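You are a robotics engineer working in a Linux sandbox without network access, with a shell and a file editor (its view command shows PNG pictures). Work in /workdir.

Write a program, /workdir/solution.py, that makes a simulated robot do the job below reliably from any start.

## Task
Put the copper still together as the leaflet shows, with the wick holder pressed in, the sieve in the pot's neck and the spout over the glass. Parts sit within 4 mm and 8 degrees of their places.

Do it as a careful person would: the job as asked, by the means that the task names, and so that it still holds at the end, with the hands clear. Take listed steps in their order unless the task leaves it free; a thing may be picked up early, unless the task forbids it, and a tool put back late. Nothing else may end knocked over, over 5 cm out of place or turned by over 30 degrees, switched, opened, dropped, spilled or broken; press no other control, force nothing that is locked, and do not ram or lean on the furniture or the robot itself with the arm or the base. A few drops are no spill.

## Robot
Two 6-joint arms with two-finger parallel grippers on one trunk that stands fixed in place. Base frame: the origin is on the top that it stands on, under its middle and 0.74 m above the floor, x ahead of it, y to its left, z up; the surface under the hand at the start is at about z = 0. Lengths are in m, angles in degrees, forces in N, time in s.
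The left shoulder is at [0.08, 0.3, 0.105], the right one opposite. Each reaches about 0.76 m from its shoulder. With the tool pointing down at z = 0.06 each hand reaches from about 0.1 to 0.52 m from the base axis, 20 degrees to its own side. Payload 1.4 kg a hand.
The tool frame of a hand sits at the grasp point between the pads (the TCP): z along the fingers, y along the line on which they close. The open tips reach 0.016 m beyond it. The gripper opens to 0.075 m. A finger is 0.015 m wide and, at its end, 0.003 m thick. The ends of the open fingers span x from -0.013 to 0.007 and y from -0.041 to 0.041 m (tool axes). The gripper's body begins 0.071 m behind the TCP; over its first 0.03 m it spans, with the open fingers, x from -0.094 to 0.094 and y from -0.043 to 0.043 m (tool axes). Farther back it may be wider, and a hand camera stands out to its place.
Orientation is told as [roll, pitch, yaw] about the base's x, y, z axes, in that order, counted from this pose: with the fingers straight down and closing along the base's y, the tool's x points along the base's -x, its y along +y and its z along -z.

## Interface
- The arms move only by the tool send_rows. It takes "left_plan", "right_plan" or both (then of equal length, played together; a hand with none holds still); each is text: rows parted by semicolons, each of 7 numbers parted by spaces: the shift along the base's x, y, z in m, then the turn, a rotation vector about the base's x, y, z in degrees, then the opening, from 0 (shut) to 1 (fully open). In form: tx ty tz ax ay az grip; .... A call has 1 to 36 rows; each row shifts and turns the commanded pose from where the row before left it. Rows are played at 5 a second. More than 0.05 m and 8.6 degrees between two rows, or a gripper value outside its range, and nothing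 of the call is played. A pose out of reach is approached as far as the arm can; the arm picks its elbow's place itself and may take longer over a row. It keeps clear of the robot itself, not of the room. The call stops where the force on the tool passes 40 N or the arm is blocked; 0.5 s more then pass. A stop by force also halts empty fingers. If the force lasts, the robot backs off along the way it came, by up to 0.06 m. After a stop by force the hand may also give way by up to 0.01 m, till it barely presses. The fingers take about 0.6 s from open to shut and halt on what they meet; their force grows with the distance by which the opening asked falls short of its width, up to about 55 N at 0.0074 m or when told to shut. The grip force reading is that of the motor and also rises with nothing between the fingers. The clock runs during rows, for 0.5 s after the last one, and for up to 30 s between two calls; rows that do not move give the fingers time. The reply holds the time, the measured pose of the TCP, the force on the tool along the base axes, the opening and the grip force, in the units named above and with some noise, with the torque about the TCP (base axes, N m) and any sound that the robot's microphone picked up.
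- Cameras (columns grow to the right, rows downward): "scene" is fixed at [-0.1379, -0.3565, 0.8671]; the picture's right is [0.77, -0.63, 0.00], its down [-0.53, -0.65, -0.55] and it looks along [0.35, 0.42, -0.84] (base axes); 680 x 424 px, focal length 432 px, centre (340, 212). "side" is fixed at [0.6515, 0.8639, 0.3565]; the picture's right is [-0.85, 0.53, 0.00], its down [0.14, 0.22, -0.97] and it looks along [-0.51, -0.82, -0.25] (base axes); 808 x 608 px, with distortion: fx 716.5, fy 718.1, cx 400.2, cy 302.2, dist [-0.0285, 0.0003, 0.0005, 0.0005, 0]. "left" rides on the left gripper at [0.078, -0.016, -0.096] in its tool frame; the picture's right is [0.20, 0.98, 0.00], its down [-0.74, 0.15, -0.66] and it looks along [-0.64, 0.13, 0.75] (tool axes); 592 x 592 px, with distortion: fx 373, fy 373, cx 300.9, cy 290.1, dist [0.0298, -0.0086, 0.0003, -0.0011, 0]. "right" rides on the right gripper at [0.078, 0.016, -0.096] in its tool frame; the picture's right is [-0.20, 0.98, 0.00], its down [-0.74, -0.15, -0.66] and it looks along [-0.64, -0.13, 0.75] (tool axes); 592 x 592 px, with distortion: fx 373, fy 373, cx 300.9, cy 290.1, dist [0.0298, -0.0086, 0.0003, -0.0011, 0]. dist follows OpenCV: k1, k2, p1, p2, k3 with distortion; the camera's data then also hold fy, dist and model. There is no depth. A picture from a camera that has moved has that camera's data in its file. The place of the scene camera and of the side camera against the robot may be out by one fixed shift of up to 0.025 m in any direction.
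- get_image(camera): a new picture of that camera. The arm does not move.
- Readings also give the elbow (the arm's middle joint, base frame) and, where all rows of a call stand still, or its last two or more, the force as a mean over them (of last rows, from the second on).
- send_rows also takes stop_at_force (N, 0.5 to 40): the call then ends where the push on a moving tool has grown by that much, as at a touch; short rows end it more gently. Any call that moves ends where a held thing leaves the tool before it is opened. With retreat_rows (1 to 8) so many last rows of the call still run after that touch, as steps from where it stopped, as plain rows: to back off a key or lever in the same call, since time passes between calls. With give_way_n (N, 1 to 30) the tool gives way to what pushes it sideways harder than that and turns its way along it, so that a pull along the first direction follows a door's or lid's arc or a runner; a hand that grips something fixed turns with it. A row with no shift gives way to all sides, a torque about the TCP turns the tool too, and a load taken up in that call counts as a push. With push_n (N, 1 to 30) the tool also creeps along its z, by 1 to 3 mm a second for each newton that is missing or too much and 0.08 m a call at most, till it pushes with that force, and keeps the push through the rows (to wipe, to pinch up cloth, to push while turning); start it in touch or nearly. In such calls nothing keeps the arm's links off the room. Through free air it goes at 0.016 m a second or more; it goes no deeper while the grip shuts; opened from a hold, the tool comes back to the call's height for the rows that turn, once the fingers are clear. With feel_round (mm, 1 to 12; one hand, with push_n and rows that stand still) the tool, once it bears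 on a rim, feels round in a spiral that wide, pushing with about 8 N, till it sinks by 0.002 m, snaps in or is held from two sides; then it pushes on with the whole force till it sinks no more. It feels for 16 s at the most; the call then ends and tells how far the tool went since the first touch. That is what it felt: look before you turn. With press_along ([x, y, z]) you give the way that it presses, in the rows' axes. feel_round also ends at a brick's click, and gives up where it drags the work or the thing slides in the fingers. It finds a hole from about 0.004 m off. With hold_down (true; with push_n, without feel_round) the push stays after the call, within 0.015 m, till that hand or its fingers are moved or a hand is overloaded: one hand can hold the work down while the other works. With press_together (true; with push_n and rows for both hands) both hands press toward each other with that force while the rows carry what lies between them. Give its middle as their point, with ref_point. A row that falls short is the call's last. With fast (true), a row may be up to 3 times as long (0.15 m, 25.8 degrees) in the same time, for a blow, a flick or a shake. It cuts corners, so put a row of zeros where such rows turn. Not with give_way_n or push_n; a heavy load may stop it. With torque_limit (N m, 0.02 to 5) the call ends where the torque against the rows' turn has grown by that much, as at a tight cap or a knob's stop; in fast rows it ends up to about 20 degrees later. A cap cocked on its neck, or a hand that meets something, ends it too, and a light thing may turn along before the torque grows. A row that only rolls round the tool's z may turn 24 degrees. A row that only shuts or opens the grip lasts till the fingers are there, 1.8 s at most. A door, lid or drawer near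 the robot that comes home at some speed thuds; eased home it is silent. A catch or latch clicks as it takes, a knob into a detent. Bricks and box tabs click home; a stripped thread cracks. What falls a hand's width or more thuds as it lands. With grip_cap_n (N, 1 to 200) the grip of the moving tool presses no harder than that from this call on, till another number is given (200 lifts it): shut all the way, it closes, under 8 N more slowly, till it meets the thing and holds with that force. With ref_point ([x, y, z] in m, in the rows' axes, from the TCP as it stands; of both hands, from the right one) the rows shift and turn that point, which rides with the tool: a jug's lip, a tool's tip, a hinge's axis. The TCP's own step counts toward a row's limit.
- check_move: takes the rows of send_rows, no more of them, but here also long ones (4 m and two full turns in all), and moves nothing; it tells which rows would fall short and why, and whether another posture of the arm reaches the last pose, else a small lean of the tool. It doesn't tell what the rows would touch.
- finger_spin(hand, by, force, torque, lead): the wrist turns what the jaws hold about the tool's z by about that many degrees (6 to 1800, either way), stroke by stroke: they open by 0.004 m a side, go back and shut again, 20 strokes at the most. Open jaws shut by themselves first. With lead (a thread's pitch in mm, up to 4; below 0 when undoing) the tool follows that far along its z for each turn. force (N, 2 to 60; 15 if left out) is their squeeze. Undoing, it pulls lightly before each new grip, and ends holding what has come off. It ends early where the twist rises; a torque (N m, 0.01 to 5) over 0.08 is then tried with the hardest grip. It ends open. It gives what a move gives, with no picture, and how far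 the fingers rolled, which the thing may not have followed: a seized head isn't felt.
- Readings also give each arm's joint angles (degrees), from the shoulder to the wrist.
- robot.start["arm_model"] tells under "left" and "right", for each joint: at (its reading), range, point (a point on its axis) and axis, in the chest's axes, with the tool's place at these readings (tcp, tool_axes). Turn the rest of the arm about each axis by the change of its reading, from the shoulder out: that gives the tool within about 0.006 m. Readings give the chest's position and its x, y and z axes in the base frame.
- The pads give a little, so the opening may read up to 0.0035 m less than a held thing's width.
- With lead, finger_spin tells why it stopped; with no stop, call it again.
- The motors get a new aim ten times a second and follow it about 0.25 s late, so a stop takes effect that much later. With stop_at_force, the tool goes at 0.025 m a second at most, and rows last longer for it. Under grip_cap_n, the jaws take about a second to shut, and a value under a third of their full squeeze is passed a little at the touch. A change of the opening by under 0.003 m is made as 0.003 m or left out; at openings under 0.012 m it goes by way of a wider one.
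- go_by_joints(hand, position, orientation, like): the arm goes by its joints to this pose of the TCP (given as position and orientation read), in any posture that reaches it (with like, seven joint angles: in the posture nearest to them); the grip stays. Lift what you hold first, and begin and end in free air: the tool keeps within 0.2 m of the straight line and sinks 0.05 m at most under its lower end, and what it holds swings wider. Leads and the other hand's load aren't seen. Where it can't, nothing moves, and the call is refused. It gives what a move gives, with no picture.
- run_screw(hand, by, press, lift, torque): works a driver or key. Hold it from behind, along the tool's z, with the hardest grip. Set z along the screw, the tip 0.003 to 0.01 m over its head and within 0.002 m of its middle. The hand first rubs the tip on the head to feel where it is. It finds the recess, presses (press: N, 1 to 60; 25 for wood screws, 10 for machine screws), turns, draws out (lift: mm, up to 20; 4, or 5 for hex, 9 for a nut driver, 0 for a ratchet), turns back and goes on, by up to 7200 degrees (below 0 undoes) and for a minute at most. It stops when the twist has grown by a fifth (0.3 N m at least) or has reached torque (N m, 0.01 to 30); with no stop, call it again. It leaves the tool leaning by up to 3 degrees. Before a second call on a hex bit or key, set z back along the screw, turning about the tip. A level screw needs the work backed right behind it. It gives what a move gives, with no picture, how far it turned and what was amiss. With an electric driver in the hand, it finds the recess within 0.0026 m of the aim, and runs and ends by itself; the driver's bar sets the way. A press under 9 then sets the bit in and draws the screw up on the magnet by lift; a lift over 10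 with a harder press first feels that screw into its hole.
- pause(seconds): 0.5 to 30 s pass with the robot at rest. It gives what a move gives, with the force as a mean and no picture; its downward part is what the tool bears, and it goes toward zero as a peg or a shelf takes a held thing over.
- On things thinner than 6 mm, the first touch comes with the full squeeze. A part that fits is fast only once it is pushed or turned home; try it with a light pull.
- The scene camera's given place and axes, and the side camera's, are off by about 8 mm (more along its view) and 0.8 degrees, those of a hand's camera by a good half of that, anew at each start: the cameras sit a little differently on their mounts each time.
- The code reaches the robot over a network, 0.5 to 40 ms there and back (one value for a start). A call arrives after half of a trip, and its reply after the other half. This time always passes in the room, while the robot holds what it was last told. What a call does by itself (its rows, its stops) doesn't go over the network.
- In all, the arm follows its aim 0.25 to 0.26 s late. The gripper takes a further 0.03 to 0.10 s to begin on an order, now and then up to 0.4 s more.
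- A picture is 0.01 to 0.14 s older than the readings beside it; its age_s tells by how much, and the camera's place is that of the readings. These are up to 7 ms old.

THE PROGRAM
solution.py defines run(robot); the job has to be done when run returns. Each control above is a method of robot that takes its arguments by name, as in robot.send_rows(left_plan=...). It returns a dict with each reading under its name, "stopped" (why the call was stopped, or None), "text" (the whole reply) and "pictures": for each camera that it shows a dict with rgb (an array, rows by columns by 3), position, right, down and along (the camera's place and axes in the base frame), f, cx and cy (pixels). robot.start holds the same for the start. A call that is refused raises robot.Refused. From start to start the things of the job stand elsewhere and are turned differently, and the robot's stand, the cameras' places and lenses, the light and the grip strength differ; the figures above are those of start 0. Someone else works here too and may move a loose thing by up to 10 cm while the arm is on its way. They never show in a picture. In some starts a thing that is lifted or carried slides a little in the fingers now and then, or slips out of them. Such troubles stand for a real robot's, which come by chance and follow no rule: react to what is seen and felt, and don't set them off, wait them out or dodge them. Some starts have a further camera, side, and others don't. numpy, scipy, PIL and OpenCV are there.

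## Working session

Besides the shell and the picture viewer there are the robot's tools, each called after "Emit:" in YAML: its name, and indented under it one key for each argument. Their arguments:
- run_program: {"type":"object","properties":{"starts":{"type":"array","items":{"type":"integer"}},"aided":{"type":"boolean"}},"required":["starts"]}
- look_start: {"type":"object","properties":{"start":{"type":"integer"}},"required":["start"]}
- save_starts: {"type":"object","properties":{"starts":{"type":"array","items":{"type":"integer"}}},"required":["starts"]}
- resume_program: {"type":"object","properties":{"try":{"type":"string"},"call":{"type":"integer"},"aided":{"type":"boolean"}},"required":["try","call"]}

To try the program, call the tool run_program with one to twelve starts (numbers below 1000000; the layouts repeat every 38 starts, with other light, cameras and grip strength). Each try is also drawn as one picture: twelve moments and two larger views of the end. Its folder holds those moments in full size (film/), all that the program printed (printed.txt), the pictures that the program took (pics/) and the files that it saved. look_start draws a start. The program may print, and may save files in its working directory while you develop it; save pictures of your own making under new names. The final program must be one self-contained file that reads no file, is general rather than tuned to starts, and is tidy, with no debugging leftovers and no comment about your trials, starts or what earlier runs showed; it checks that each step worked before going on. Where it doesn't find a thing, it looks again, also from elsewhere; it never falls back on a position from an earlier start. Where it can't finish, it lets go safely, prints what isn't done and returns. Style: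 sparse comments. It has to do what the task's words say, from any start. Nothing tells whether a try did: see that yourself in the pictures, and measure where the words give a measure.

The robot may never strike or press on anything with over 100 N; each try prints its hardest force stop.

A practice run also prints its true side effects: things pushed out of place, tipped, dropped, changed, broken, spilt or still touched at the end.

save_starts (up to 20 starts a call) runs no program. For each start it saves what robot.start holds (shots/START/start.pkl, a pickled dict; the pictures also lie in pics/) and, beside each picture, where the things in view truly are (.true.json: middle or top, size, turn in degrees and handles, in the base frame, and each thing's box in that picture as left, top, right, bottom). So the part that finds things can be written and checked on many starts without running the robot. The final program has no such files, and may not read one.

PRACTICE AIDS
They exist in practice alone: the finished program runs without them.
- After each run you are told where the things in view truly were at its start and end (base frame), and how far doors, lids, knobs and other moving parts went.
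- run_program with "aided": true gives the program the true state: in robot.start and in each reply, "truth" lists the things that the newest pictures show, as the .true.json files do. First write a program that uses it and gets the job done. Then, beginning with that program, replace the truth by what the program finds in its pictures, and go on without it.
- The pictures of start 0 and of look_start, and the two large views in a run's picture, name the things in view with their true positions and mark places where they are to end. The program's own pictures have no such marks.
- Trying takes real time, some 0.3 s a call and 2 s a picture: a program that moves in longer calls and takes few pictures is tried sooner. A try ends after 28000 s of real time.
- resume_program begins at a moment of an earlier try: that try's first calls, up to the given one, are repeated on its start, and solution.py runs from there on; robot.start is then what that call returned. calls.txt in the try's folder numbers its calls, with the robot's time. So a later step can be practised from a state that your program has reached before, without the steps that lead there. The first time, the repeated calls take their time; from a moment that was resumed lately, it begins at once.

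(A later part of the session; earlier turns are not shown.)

```bash
cd /workdir; cat src/c_models.py; cat src/d_world.py
```

```text
from b_geom import *


# ---------------------------------------------------------------- the kit (mm)

def ring(inner, outer, low, high, bevel, label, **more):
    return Lathe([(inner, low, label), (outer, low), (outer, high), (inner + bevel, high), (inner, high - bevel),
                  (inner, low)], **more)


def post(radius, low, high, label, at):
    return Lathe([(0, low, label), (radius, low), (radius, high), (0, high)], at=at)


def helix():
    turn = np.linspace(270, 1440, 80) * DEG
    return np.r_[bezier([(0, 0, 33.5), (-16.8, -3.4, 36.5), (-15.7, -23.9, 38.3), (0, -21.9, 40)], 14)[:-1],
                 np.c_[21.9 * np.cos(turn), 21.9 * np.sin(turn), 29.14 + 2.305 * turn],
                 bezier([(21.9, 0, 87.1), (23.7, 13.9, 88.5), (3.3, 17.3, 91), (0, 0, 91.8)], 14)[1:]]


def finger():
    tip = [(x, y, z) for x, z, thick in ((-5, 15.5, 2.3), (6.1, 15.5, 2.3), (6.4, 12.9, 2.8)) for y in (0, thick)]
    mid = [(-27.9, 0, -16.6), (7.9, 0, -16.6), (-27.9, 6.6, -16.6), (8.5, 6.6, -16.6)]
    top = [(x, y, -58) for x in (-55.8, 10.7) for y in (0, 21.9)]
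    root = [(x, y, -71) for x in (-100, 10.7) for y in (0, 21.9)]
    return Shape(Hull(tip + mid, 'hand'), Hull(mid + top, 'hand'), Hull(top + root, 'hand'))


LEGS = [(43 * np.cos(a * DEG), 43 * np.sin(a * DEG), 0) for a in (90, 210, 330)]
SHAPES = {
    'board': Shape(
        box((-64.4, 230), (-64.6, 64.6), (0, 20), 'board'),
        ring(24.6, 28, 20, 27, 1.1, 'board ring'),
        ring(20.7, 24.1, 20, 25, 1.1, 'board ring', at=(196, 0, 0)),
        *(ring(4.3, 7.9, 20, 32, 1.1, 'board socket', at=at) for at in LEGS),
        ring(36.5, 41.1, 70, 84, 1.5, 'board rim', at=(130, 0, 0), notch=8),
        Lathe([(0, 20, 'board stand'), (35.9, 20), (25.4, 25.5), (25.4, 57), (32, 64.9), (41, 64.9), (41, 70), (0, 70)],
              at=(130, 0, 0)),
        box((280.2, 480.6), (-77.5, -33.1), (0, 20), 'board strip'),
        box((275.6, 445.8), (122, 158.2), (0, 7.8), 'board rack'),
        post(13, 7.8, 104, 'board rack', (295.7, 140.1, 0)), post(13, 7.8, 22, 'board rack', (425.7, 140.1, 0))),
    'leaflet': Shape(
        Hull([(x, y, z) for x in (-210.4, 210.4) for y, z in ((-96.7, 4.5), (50.4, 259.7), (53, 258.3), (-94, 0))],
             'leaflet')),
    'burner': Shape(Lathe(
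        [(0, 0, 'burner'), (23, 0), (23.9, 1), (23.9, 18.8, 'burner top'), (12.1, 30), (8.1, 30), (7.3, 29.2),
         (7.3, 18.4), (0, 18.4)])),
    'wick': Shape(Lathe(
        [(0, 0, 'wick plug'), (5.5, 0), (6.6, 1.1), (6.7, 9.2, 'wick'), (11, 9.2), (11, 20.8),
         (3, 20.8, 'wick tip'), (3.1, 28.1), (0, 28.1)])),
    'trivet': Shape(
        ring(37.7, 47.9, 58.1, 67.9, 1.5, 'trivet'),
        *(Lathe([(0, 0, 'trivet leg'), (2.6, 0), (3.6, 1), (3.6, 58.1), (0, 58.1)], at=at) for at in LEGS)),
    'pot': Shape(Lathe(
        [(0, 0, 'pot'), (34.6, 0), (35.6, 1), (35.6, 7.7), (43.2, 7.7), (47, 16), (49.2, 24), (50, 32), (48.9, 40),
         (46.3, 48), (41.6, 56), (33.8, 63), (24, 70, 'pot neck'), (24, 89.9), (21.9, 89.9), (20.7, 88.6, 'pot inside'),
         (20.7, 71), (17, 71), (17, 70), (40, 40), (33, 5), (0, 5)])),
    'sieve': Shape(Lathe(
        [(0, 0, 'sieve'), (19.8, 0), (19.8, 2.5), (2.6, 2.5, 'sieve knob'), (2.6, 20), (6.1, 22.5), (6.3, 34.2),
         (5, 36.5), (0, 36.5)])),
    'column': Shape(Lathe(
        [(17, 0, 'column foot'), (19.3, 0), (20.1, 0.8), (20.1, 11.6, 'column'), (23.9, 11.6), (23.9, 29.5),
         (24.1, 29.5), (24.1, 36.8), (23.9, 36.8), (23.9, 56.8), (22, 56.8), (20.7, 55.4, 'column inside'), (20.7, 15.6),
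         (17, 15.6), (17, 0)])),
    'dome': Shape(Lathe(
        [(0, 0, 'dome foot'), (19, 0), (19.9, 0.9), (19.9, 11.8), (23.8, 11.8, 'dome'), (27.2, 18), (29, 24), (29.4, 30),
         (28.3, 36.5), (24.3, 44), (17.4, 50), (11.6, 56), (9.5, 60.2, 'dome neck'), (9.5, 74), (7.4, 74), (5.5, 72.1),
         (5.5, 60), (0, 60)])),
    'glass': Shape(Lathe(
        [(0, 0, 'glass'), (19.3, 0), (20.1, 40), (17, 40, 'glass inside'), (17, 6), (0, 6)])),
    'pail': Shape(
        Lathe([(0, 0, 'pail'), (34.5, 0), (35.5, 1), (35.5, 85.3), (37.5, 86.9), (37.5, 89.7), (33.6, 89.7, 'pail inside'),
               (33.6, 2.5), (12, 2.5), (12, 33), (9.8, 33), (5.7, 22), (5.7, 2.5), (0, 2.5)]),
        Tube([(34, 0, 11.5), (54.4, 0, 9.3), (59.9, 0, 4)], 6.2, 'pail spout')),
    'coil': Shape(
        Lathe([(0, 0, 'coil stem'), (4, 0), (5, 1), (5, 33.3), (0, 33.3)]),
        Tube(helix(), 6.85, 'coil'),
        Lathe([(0, 90.8, 'coil cup'), (4.7, 90.8), (9, 99.3), (9, 116.3), (10.7, 122), (8.9, 122), (5.5, 117.7),
               (5.5, 105), (0, 105)])),
    'pipe': Shape(
        Lathe([(0, 81.2, 'pipe end'), (4, 81.2), (5, 82.2), (5, 93.2), (10.3, 93.2), (10.3, 95.5), (6.1, 98.7, 'pipe well'),
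               (6.1, 132.7), (3.7, 132.7), (2.8, 131.8), (2.8, 112), (0, 112)]),
        Lathe([(0, 0, 'pipe end'), (4, 0), (5, 1), (5, 11.8), (10.3, 11.8), (10.3, 14.1), (6.1, 17.3), (0, 17.3)],
              at=(130, 0, 0)),
        Tube(bezier([(0, 0, 98.8), (38.4, 0, 133.7), (139.4, 0, 127.8), (130, 0, 20.3)], 40), 9.6, 'pipe')),
    'thermometer': Shape(Lathe(
        [(0, 0, 'thermometer stem'), (2, 0), (2.4, 0.5), (2.4, 16.1, 'thermometer'), (14.9, 19), (14.9, 30.4),
         (14.1, 30.4, 'thermometer dial'), (0, 30.4)])),
}
FIXTURES, PARTS = list(SHAPES)[:2], list(SHAPES)[2:]
FINGER, PALM = finger(), Shape(box((-100, 12), (-43, 43), (-95, -68), 'hand'))
LABELS = ['', 'hand', *dict.fromkeys(label for shape in SHAPES.values() for s in shape.solids for label in s.labels)]
OWNER = np.array([list(SHAPES).index(label.split()[0]) if k > 1 else -1 for k, label in enumerate(LABELS)])
from c_models import *


# ---------------------------------------------------------------- the robot's body

def balls_of(*rows):
    return np.array([ball for row in rows for ball in row], float) * MM


LINK_BALLS = [
    balls_of([(0, 0, z, 36) for z in (70, 115, 160, 205)], [(0, 0, 264, 48)]),
    balls_of([(-35, 0, 15, 42), (-60, 0, 55, 36), (-60, 0, 245, 42)], [(-60, 0, z, 32) for z in (95, 130, 165, 200)]),
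    balls_of([(0, 0, 40, 38), (-48, 0, 74, 44), (0, 0, 74, 38)]),
    balls_of([(-44, 0, -115, 33), (-44, 0, -148, 33)],
             [(x, y, -83, 19) for x in (-84, -58, -32, -6) for y in (-30, 0, 30)])]
CAMERA_BALLS = balls_of([(0, -8, -130, 12), (25, -11, -125, 10), (50, -14, -119, 10), (86, -18, -107, 14)],
                        [(*apply(mount('left'), MM * np.array([x, y, z - 13.5])) / MM, 7)
                         for x in (-7.5, 7.5) for y in (-7.5, 7.5) for z in (-7.5, 7.5)])
FINGER_BALLS = balls_of(*([(x, r, z, r) for x in xs] for z, r, xs in (
    (14, 2.3, (-3, 4)), (7, 2.5, (-9, -2, 5)), (0, 3, (-13, -4, 5)), (-8, 3.7, (-18, -7, 4)), (-17, 5, (-23, -10, 3)),
    (-29, 7.5, (-30, -14, 2)), (-44, 10.5, (-37, -18, 0)), (-63, 12, (-84, -67, -50, -33, -16, 0)))))
FOOT_BALLS = balls_of([(0, 0, -75, 45), (0, 0, -35, 45), (0, 0, 0, 62)])
MAST_BALLS = balls_of([(0, 0, 25, 60), (0, 0, 70, 50), (-60, 0, 780, 130)],
                      [(-170 * t, 0, 100 + 500 * t, 28) for t in np.linspace(0, 1, 14)])
PADS = 5 * MM * UP
PLATE = Shape(box((-36, 36), (-100, 100), (0, 8)))
ARM_UNITS = np.repeat([DEG, DEG, MM, DEG, MM, DEG, MM, DEG], 3)
ARM_BIAS = ARM_UNITS * [0, 0.5, 0, 0.4, 0, 0, 0, 1, -2, 0, 0, 0, 1, 0, -3.5, 0, -0.9, 0, 0, 0, 0, 0, 0, 0]
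ARM_DOUBT = ARM_UNITS * np.r_[0.5, 0.6, 0.6, 2.3, 1.7, 2.3, 3, 3, 5, 0.4, 0.5, 0.5, 10, 3, 3, 0.3, 0.4, 0.2, [0.6] * 3, [0.12] * 3]


class Arm:
    """An arm: its motor angles, and the errors of its joints, camera, foot and present posture."""

    def __init__(self, hand):
        self.hand, self.error = hand, ARM_BIAS
        self.q, self.gap, self.load = np.zeros(6), FULL, None

    def base(self, error):
        return shift(foot(self.hand)) @ small(error[..., 12:18])

    def frames(self, q=None, error=None):
        error = self.error if error is None else error
        *rest, tool = (self.base(error) @ T for T in links((self.q if q is None else q) + error[..., :6]))
        return *rest, tool @ small(error[..., 18:])

    def tool(self, q=None, error=None):
        return self.frames(q, error)[-1]

    def lens(self, error=None):
        return mount(self.hand) @ small((self.error if error is None else error)[..., 6:12])

    def solve(self, T):
        return joints(inv(self.base(self.error)) @ T @ inv(small(self.error[18:]))) - self.error[:6]

    def hand_balls(self, gap):
        finger = FINGER_BALLS + [0, gap / 2, 0, 0]
        return np.r_[LINK_BALLS[3], CAMERA_BALLS * [1, SIDE[self.hand], 1, 1], finger, finger * [1, -1, 1, 1]]

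    def balls(self, q, gap, extra=np.zeros((0, 4))):
        sets = [*LINK_BALLS[:3], np.r_[self.hand_balls(gap), extra]]
        points = np.concatenate([apply(T, b[:, :3]) for T, b in zip(self.frames(q), sets)], -2)
        return points, np.concatenate(sets)[:, 3]

    def height(self, q):
        points, radii = self.balls(q, self.gap)
        return (points[..., 2] - radii)[..., len(LINK_BALLS[0]):].min(-1)


# ---------------------------------------------------------------- the scene

def block(xs, ys, zs):
    return Shape(box(*(np.array(span) / MM for span in (xs, ys, zs))))


LEAFLET_ROOM = Shape(Hull([(x, y, z) for x in (-214, 214) for y, z in ((-102, 0), (48, 268), (100, 268), (100, 0))], ''))
ROUND_TABLE = [block((-1.5, -0.66), (-1, 1), (0, 0.35)), block((0.85, 1.5), (-1, 1), (0, 0.35)),
               block((-1.5, 1.5), (0.39, 1), (0, 1))]
BEYOND_SHOULDERS = [block((-1, 1), (0.53, 1.5), (0, 0.3)), block((-1, 1), (-1.5, -0.53), (0, 0.3))]
AHEAD = Shape(Hull([(x, y, z) for y in (-900, 900) for x, z in ((390, 0), (540, 270), (900, 270), (900, 0))], ''),
              box((590, 900), (-900, 900), (0, 1000)))


def separation(a, ra, b, rb):
    """The least gap between two sets of balls, for each row of the first."""
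    square = dot(a, a)[..., None] + dot(b, b)[..., None, :] - 2 * a @ b.swapaxes(-1, -2)
    return (np.sqrt(np.maximum(square, 0)) - ra[:, None] - rb).min((-1, -2))


class World:
    """Where everything is thought to be. A held thing's pose is kept in the frame of the tool."""

    def __init__(self):
        self.arms = {hand: Arm(hand) for hand in SIDE}
        self.poses, self.proof, self.last_seen, self.clues, self.rested, self.spout_seen = {}, {}, {}, {}, {}, False
        self.shunned = {hand: [] for hand in SIDE}
        sizes = {**dict.fromkeys(SIDE, 24), **dict.fromkeys(SHAPES, 6)}
        ends = np.cumsum(list(sizes.values()))
        self.slots = {key: np.arange(end - size, end) for (key, size), end in zip(sizes.items(), ends)}
        self.cov = np.diag(np.r_[ARM_DOUBT, ARM_DOUBT, np.ones(6 * len(SHAPES))] ** 2)

    def holder(self, name):
        return next((arm for arm in self.arms.values() if arm.load == name), None)

    def other(self, arm):
        return next(a for a in self.arms.values() if a is not arm)

    def where(self, name):
        arm = self.holder(name)
        return arm.tool() @ self.poses[name] if arm else self.poses[name]

    def centre(self, name):
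        return apply(self.where(name), SHAPES[name].centre)

    def put(self, name, T, doubt, proof=0):
        slot = self.slots[name]
        self.poses[name], self.proof[name] = T, proof
        self.cov[slot], self.cov[:, slot] = 0, 0
        self.cov[slot, slot] = np.square(doubt)

    def forget(self, name):
        self.last_seen[name] = self.centre(name)
        del self.poses[name], self.proof[name]
        for arm in self.arms.values():
            arm.load = None if arm.load == name else arm.load

    def assume(self, name, T, doubt):
        """Takes it as a measurement that the thing stands at T."""
        slot = self.slots[name]
        gain = self.cov[:, slot] @ np.linalg.inv(self.cov[self.block(name)] + np.diag(np.square(doubt)))
        self.restore(self.state(), gain @ offset(self.poses[name], T))
        self.cov = self.cov - gain @ self.cov[slot]

    def cruise(self):
        """The height above which no loose or unknown thing can be in the way."""
        return 0.11 if {*FIXTURES, 'pipe'} <= set(self.poses) else 0.165

    def on_table(self, points, margin=0.0):
        if 'board' not in self.poses:
            return (abs(points[..., :2] - [0.33, 0]) < [0.3 + margin, 0.55 + margin]).all(-1)
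        return (abs(apply(inv(self.poses['board']), points)[..., :2] - [0.055, 0]) < [0.56 + margin, 0.3 + margin]).all(-1)

    def loosen(self, key, doubt):
        slot = self.slots[key][-len(doubt):]
        self.cov[slot, slot] += np.square(doubt)

    def block(self, name):
        return np.ix_(self.slots[name], self.slots[name])

    def shake(self, name, modes):
        """Adds doubt as to the thing's pose: it may have made any of these steps."""
        self.cov[self.block(name)] += modes.T @ modes

    def state(self):
        return {hand: arm.error for hand, arm in self.arms.items()}, dict(self.poses)

    def restore(self, state, step=None):
        """Goes back to an earlier state, changed by a step."""
        step = np.zeros(len(self.cov)) if step is None else step
        for hand, error in state[0].items():
            self.arms[hand].error = error + step[self.slots[hand]]
        self.poses = {name: nudge(T, step[self.slots[name]]) if step[self.slots[name]].any() else T
                      for name, T in state[1].items()}

    def move(self, arm, q, gap):
        """Takes new readings. What was known of the error of the old posture fades."""
        kept, slot = np.exp(-travel(q, arm.q) / 0.15), self.slots[arm.hand][18:]
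        arm.q, arm.gap, arm.error = q, gap, arm.error * np.repeat([1, kept], [18, 6])
        self.cov[slot] *= kept
        self.cov[:, slot] *= kept
        self.loosen(arm.hand, ARM_DOUBT[18:] * np.sqrt(1 - kept ** 2))

    def obstacles(self, without):
        found = [(LEAFLET_ROOM if name == 'leaflet' else SHAPES[name], self.where(name))
                 for name in self.poses if name not in without]
        found += [(PLATE, shift(foot(hand) * [1, 1, 0])) for hand in SIDE]
        if 'board' in self.poses:
            found += [(shape, self.poses['board']) for shape in ROUND_TABLE]
        else:
            found += [(shape, np.eye(4)) for shape in BEYOND_SHOULDERS]
        return found if 'leaflet' in self.poses else found + [(AHEAD, np.eye(4))]

    def gaps(self, points, radii, without=(), table=True):
        """The distance of each ball from the table and the things on it."""
        flat, r = points.reshape(-1, 3), np.broadcast_to(radii, points.shape[:-1]).ravel()
        gap = np.minimum(flat[:, 2] - r + (0 if table else 1), FAR)
        for shape, T in self.obstacles(without):
            centre, half = apply(T, shape.centre), abs(T[:3, :3]) @ (shape.high - shape.low) / 2
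            near = np.flatnonzero(abs(flat[:, 2] - centre[2]) < half[2] + r + gap)
            for k in (1, 0):
                near = near[abs(flat[near, k] - centre[k]) < half[k] + r[near] + gap[near]]
            if len(near):
                gap[near] = np.minimum(gap[near], shape.distance(apply(inv(T), flat[near])) - r[near])
        return gap.reshape(points.shape[:-1])

    def clearance(self, *how, **more):
        return self.clearances(*how, **more).min(1)

    def clearances(self, arm, q, gap, without=(), load=None, alone=False, tips=1.0):
        """How far the arm keeps from the room and from the robot in each posture. A load is a name and its pose in the tool."""
        extra = np.zeros((0, 4))
        if load:
            extra = SHAPES[load[0]].balls
            extra, without = np.c_[apply(load[1], extra[:, :3]), extra[:, 3]], (*without, load[0])
        points, radii = arm.balls(q, gap, extra)
        upper, hand = len(LINK_BALLS[0]), sum(map(len, LINK_BALLS[:3]))
        best = (self.gaps(points[:, upper:], radii[upper:], without) * np.where(radii[upper:] < 6 * MM, tips, 1)).min(1)
        other = self.other(arm)
        fixed = [MAST_BALLS, FOOT_BALLS + [*foot(other.hand), 0]]
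        if not alone:
            fixed.append(np.column_stack(other.balls(other.q, other.gap))[:hand + len(LINK_BALLS[3]) + 4] + [0, 0, 0, 0.02])
            fixed.append([[*other.tool()[:3, 3], 0.06]])
        fixed, own = np.concatenate(fixed), FOOT_BALLS + [*foot(arm.hand), 0.013]
        some = np.flatnonzero((radii > 0.01) | (np.arange(len(radii)) % 5 == 0))
        far = some[some >= hand]
        body = np.minimum(separation(points[:, some], radii[some], fixed[:, :3], fixed[:, 3]),
                          separation(points[:, far], radii[far], own[:, :3], own[:, 3]))
        body = np.minimum(body, separation(points[:, far], radii[far], points[:, :upper], radii[:upper]))
        return np.c_[best, 1.5 * (body - 0.01)]

    def cast(self, eye, rays, without=()):
        """Distance and class of what each ray meets first."""
        best, kind = np.full(len(rays), np.inf), np.zeros(len(rays), int)
        bodies = [(SHAPES[name], self.where(name)) for name in self.poses if name not in without]
        for arm in self.arms.values():
            bodies += [(PALM, arm.tool()), *((FINGER, T) for T in fingers(arm.tool(), arm.gap))]
        for shape, T in bodies:
            c = apply(T, shape.centre) - eye
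            mid = rays @ c
            near = np.flatnonzero((c @ c - mid * mid < shape.radius ** 2) & (mid > -shape.radius))
            if len(near):
                t, face = shape.cast(T, eye, rays[near])
                nearer = t < best[near]
                best[near[nearer]], kind[near[nearer]] = t[nearer], face[nearer]
        return best, kind

    def behind_robot(self, arm, eye, rays, reach):
        """Which rays meet the mast, a foot or the other arm within their reach."""
        other = self.other(arm)
        balls = np.r_[np.column_stack(other.balls(other.q, other.gap))[:sum(map(len, LINK_BALLS)) + 4], MAST_BALLS,
                      np.column_stack(arm.balls(arm.q, arm.gap))[:len(LINK_BALLS[0])],
                      np.concatenate([FOOT_BALLS + [*foot(hand), 0] for hand in SIDE])]
        c = balls[:, :3] - eye
        mid = rays @ c.T
        return ((mid > 0) & (mid < reach[:, None]) & (dot(c, c) - mid * mid < (balls[:, 3] + 4 * MM) ** 2)).any(1)


def about_pads(T, shifts, turns):
    """Steps for a held thing at T: these shifts, and these turns about the middle of the pads."""
    return np.r_[np.c_[shifts, 0 * shifts], np.c_[np.cross(turns, T[:3, 3] - PADS), turns]]


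def wobble(T, tool, size):
    """How a held thing may move between the pads: chiefly by sliding down and by swinging."""
    slides = np.r_[0.25 * MM * np.eye(3), 1.5 * MM * tool[2:3, :3] * [1, 0, 1]]
    return size * about_pads(T, slides, DEG * np.diag([1.2, 2, 1.2]))


def fingers(tool, gap):
    return [tool @ shift([0, s * gap / 2, 0]) @ np.diag([1.0, s, 1, 1]) for s in (1, -1)]


# ---------------------------------------------------------------- paths

LEVER = np.array([0.45, 0.45, 0.35, 0.25, 0.2, 0.12])


def travel(a, b):
    return norm((a - b) * LEVER)


def grow(arm, ends, passable, rounds, rng):
    """Grows a tree of postures from either end till they meet. Returns the postures between the ends, or None."""
    nodes, parents, sides = ends, np.array([-1, -1]), np.array([0, 1])
    for k in range(2 * rounds):
        mine, others, count = np.flatnonzero(sides == k % 2), np.flatnonzero(sides != k % 2), 48
        near, far = nodes[rng.choice(mine, count)], nodes[rng.choice(others, count)]
        wander = near + rng.uniform(0, 1, (count, 1)) ** 2 * (far - near) + rng.normal(0, 0.35, near.shape)
        moved = rng.normal(0, 1, (count, 6)) * [0.04, 0.04, 0.04, 0, 0, 0.4] + [0, 0, 0.04, 0, 0, 0]
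        aims = np.where(rng.random((count, 1)) < 0.5, wander, arm.solve(nudge(arm.tool(near), moved)))
        origin = mine[travel(aims[:, None], nodes[mine]).argmin(1)]
        share = np.minimum(rng.uniform(0.02, 0.14, count) / (travel(aims, nodes[origin]) + 1e-9), 1)
        aims = nodes[origin] + share[:, None] * (aims - nodes[origin])
        ok = passable(nodes[origin], aims)
        new = len(nodes) + np.arange(ok.sum())
        nodes, parents, sides = np.r_[nodes, aims[ok]], np.r_[parents, origin[ok]], np.r_[sides, 0 * new + k % 2]
        if not len(new):
            continue
        length = travel(nodes[new, None], nodes[others]) * rng.uniform(1, 1.3, (len(new), len(others)))
        order = np.argsort(length.min(1))[:8]
        pairs = np.c_[new[order], others[length.argmin(1)[order]]]
        for pair in pairs[passable(*nodes[pairs.T])][:1]:
            chains = [[i] for i in pair]
            for chain in chains:
                while parents[chain[-1]] > 1:
                    chain.append(parents[chain[-1]])
            return nodes[chains[0] + chains[1]]
    return None


def route(world, arm, goal, gap, rng):
    """Postures that lead to the goal with as wide a berth as can be had, or None. A load stays low and over the table."""
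    load = (arm.load, world.poses[arm.load]) if arm.load else None
    ends = np.array([arm.q, goal])
    at_ends, room_at_ends, low_at_ends = world.clearances(arm, ends, gap, load=load), room(ends), arm.height(ends)
    carried = arm.tool(ends) @ load[1] if load else None
    if at_ends[1, 0] < min(at_ends[0, 0], -3 * MM):
        return None

    def free(q):
        away = slope * travel(q[:, None], ends)
        ok = room(q) > min(room_at_ends.min() - 0.01, 0.03)
        ok &= arm.height(q) > np.minimum((low_at_ends - 5 * MM + 2 * away).min(1), cruise)
        if load:
            T = arm.tool(q) @ load[1]
            ok &= (tilt(T) < tilt(carried).max() + 0.6 * licence) & (T[:, 2, 3] < carried[:, 2, 3].max() + 0.1 * licence)
            ok &= world.on_table(T[:, :3, 3], 0.03 * (licence - 1)) | (away.min(1) < 0.05 * slope * licence)
        if ok.any():
            least = np.minimum((at_ends - 2 * MM + away[ok, :, None]).min(1), berth)
            ok[ok] = (world.clearances(arm, q[ok], gap, load=load) > least).all(1)
        return ok

    def passable(a, b):
        run, u = spread(travel(a, b) / 0.01)
        u += 0.5 / np.bincount(run)[run]
        ok = np.ones(len(a), bool)
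        for first in (0, 2, 1, 3):
            some = np.flatnonzero(ok[run] & (np.arange(len(run)) % 4 == first))
            if len(some):
                ok[run[some[~free(a[run[some]] + (b - a)[run[some]] * u[some, None])]]] = False
        return ok

    for berth, slope, licence, rounds in ((0.035, 0.15, 1, 6), (0.025, 0.12, 1, 10), (0.018, 0.08, 2, 15), (0.012, 0.05, 3, 25),
                                          (0.008, 0.03, 9, 50)):
        cruise = 0 if len(world.poses) == len(SHAPES) and (load or berth < 0.02) else world.cruise()
        if passable(ends[:1], ends[1:])[0]:
            return [goal]
        between = grow(arm, ends, passable, rounds, rng)
        if between is not None:
            nodes = np.r_[ends, between]
            i, j = np.triu_indices(len(nodes), 1)
            cost = np.zeros((len(nodes),) * 2)
            cost[i, j] = (travel(nodes[i], nodes[j]) + 0.05) * passable(nodes[i], nodes[j])
            before, path = dijkstra(cost, directed=False, indices=1, return_predecessors=True)[1], [0]
            while path[-1] > -1 and path[-1] != 1:
                path.append(before[path[-1]])
            if path[-1] == 1:
                return list(nodes[path[1:]])
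    return None


# ---------------------------------------------------------------- places to look from

def choose_view(world, arm, points, weights, spans, rng):
    """The posture from which the camera sees most of the weighted points at about their distances, and its worth."""
    count, other = 6000, world.other(arm)
    picks = rng.choice(len(points), count, p=weights / weights.sum())
    bearing = np.arctan2(*(points[picks] - foot(arm.hand))[:, 1::-1].T)
    turn, pitch, roll = (rng.normal(0, 1, (3, count)).T * [0.7, 0.45, 0.9] + [0, 0.4, 0]).T
    camera = spin(2, bearing + turn) @ spin(1, -pitch) @ pose(DOWN) @ spin(2, roll) @ arm.lens()
    sight = unit(np.c_[rng.uniform(-0.25, 0.25, count), rng.uniform(-0.45, -0.25, count), np.ones(count)])
    sight = (camera[:, :3, :3] @ sight[..., None])[..., 0]
    camera[:, :3, 3] = points[picks] - sight * (spans[picks] * rng.uniform(0.7, 1.4, count))[:, None]
    q = arm.solve(camera @ inv(arm.lens()))
    q = q[(room(q) > 0.06) & (sight[:, 2] < -0.2)][:1200]
    q = q[arm.height(q) > world.cruise() + 5 * MM][:400]
    if not len(q):
        return 0, None
    cameras = arm.tool(q) @ arm.lens()
    shown = quality(cameras, points, spans)
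    if other.load:
        lines = unit(points - (other.tool() @ other.lens())[:3, 3])
        shown *= 1.1 - dot(unit(points - cameras[:, None, :3, 3]), lines) ** 2
    price = 1 + 0.7 * travel(q, arm.q)
    order = np.argsort(-(shown @ weights) / price)[:200]
    order = order[(world.clearances(arm, q[order], arm.gap) > [0.03, 0.045 if other.load else 0.03]).all(1)][:12]
    best, now = (0, None), arm.q
    for k in order:
        some = np.flatnonzero(shown[k])
        arm.q = q[k]
        open_view = unhidden(world, arm, cameras[k, :3, 3], points[some])
        arm.q = now
        best = max(best, ((shown[k] * weights)[some] @ open_view / price[k], q[k]), key=lambda pair: pair[0])
    return best


def quality(cameras, points, spans):
    """How well each camera shows each point, from 0 to 1, if nothing stands between."""
    v = apply(inv(cameras), points)
    reach, drop = norm(v), cameras[..., 2, 3:] - points[:, 2]
    x, y = np.moveaxis(v[..., :2] / np.maximum(v[..., 2:], MM), -1, 0)
    inside = np.clip(np.minimum(0.76 - abs(x), np.minimum(y + 0.74, -0.02 - y)) / 0.15, 0, 1)
    return inside * np.clip(2 - reach / spans, 0, 1) * np.clip(0.25 + drop / reach, 0, 1)


def unhidden(world, arm, eye, points, without=()):
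    rays, reach = unit(points - eye), norm(points - eye)
    return (world.cast(eye, rays, without)[0] > reach - 6 * MM) & ~world.behind_robot(arm, eye, rays, reach)
```

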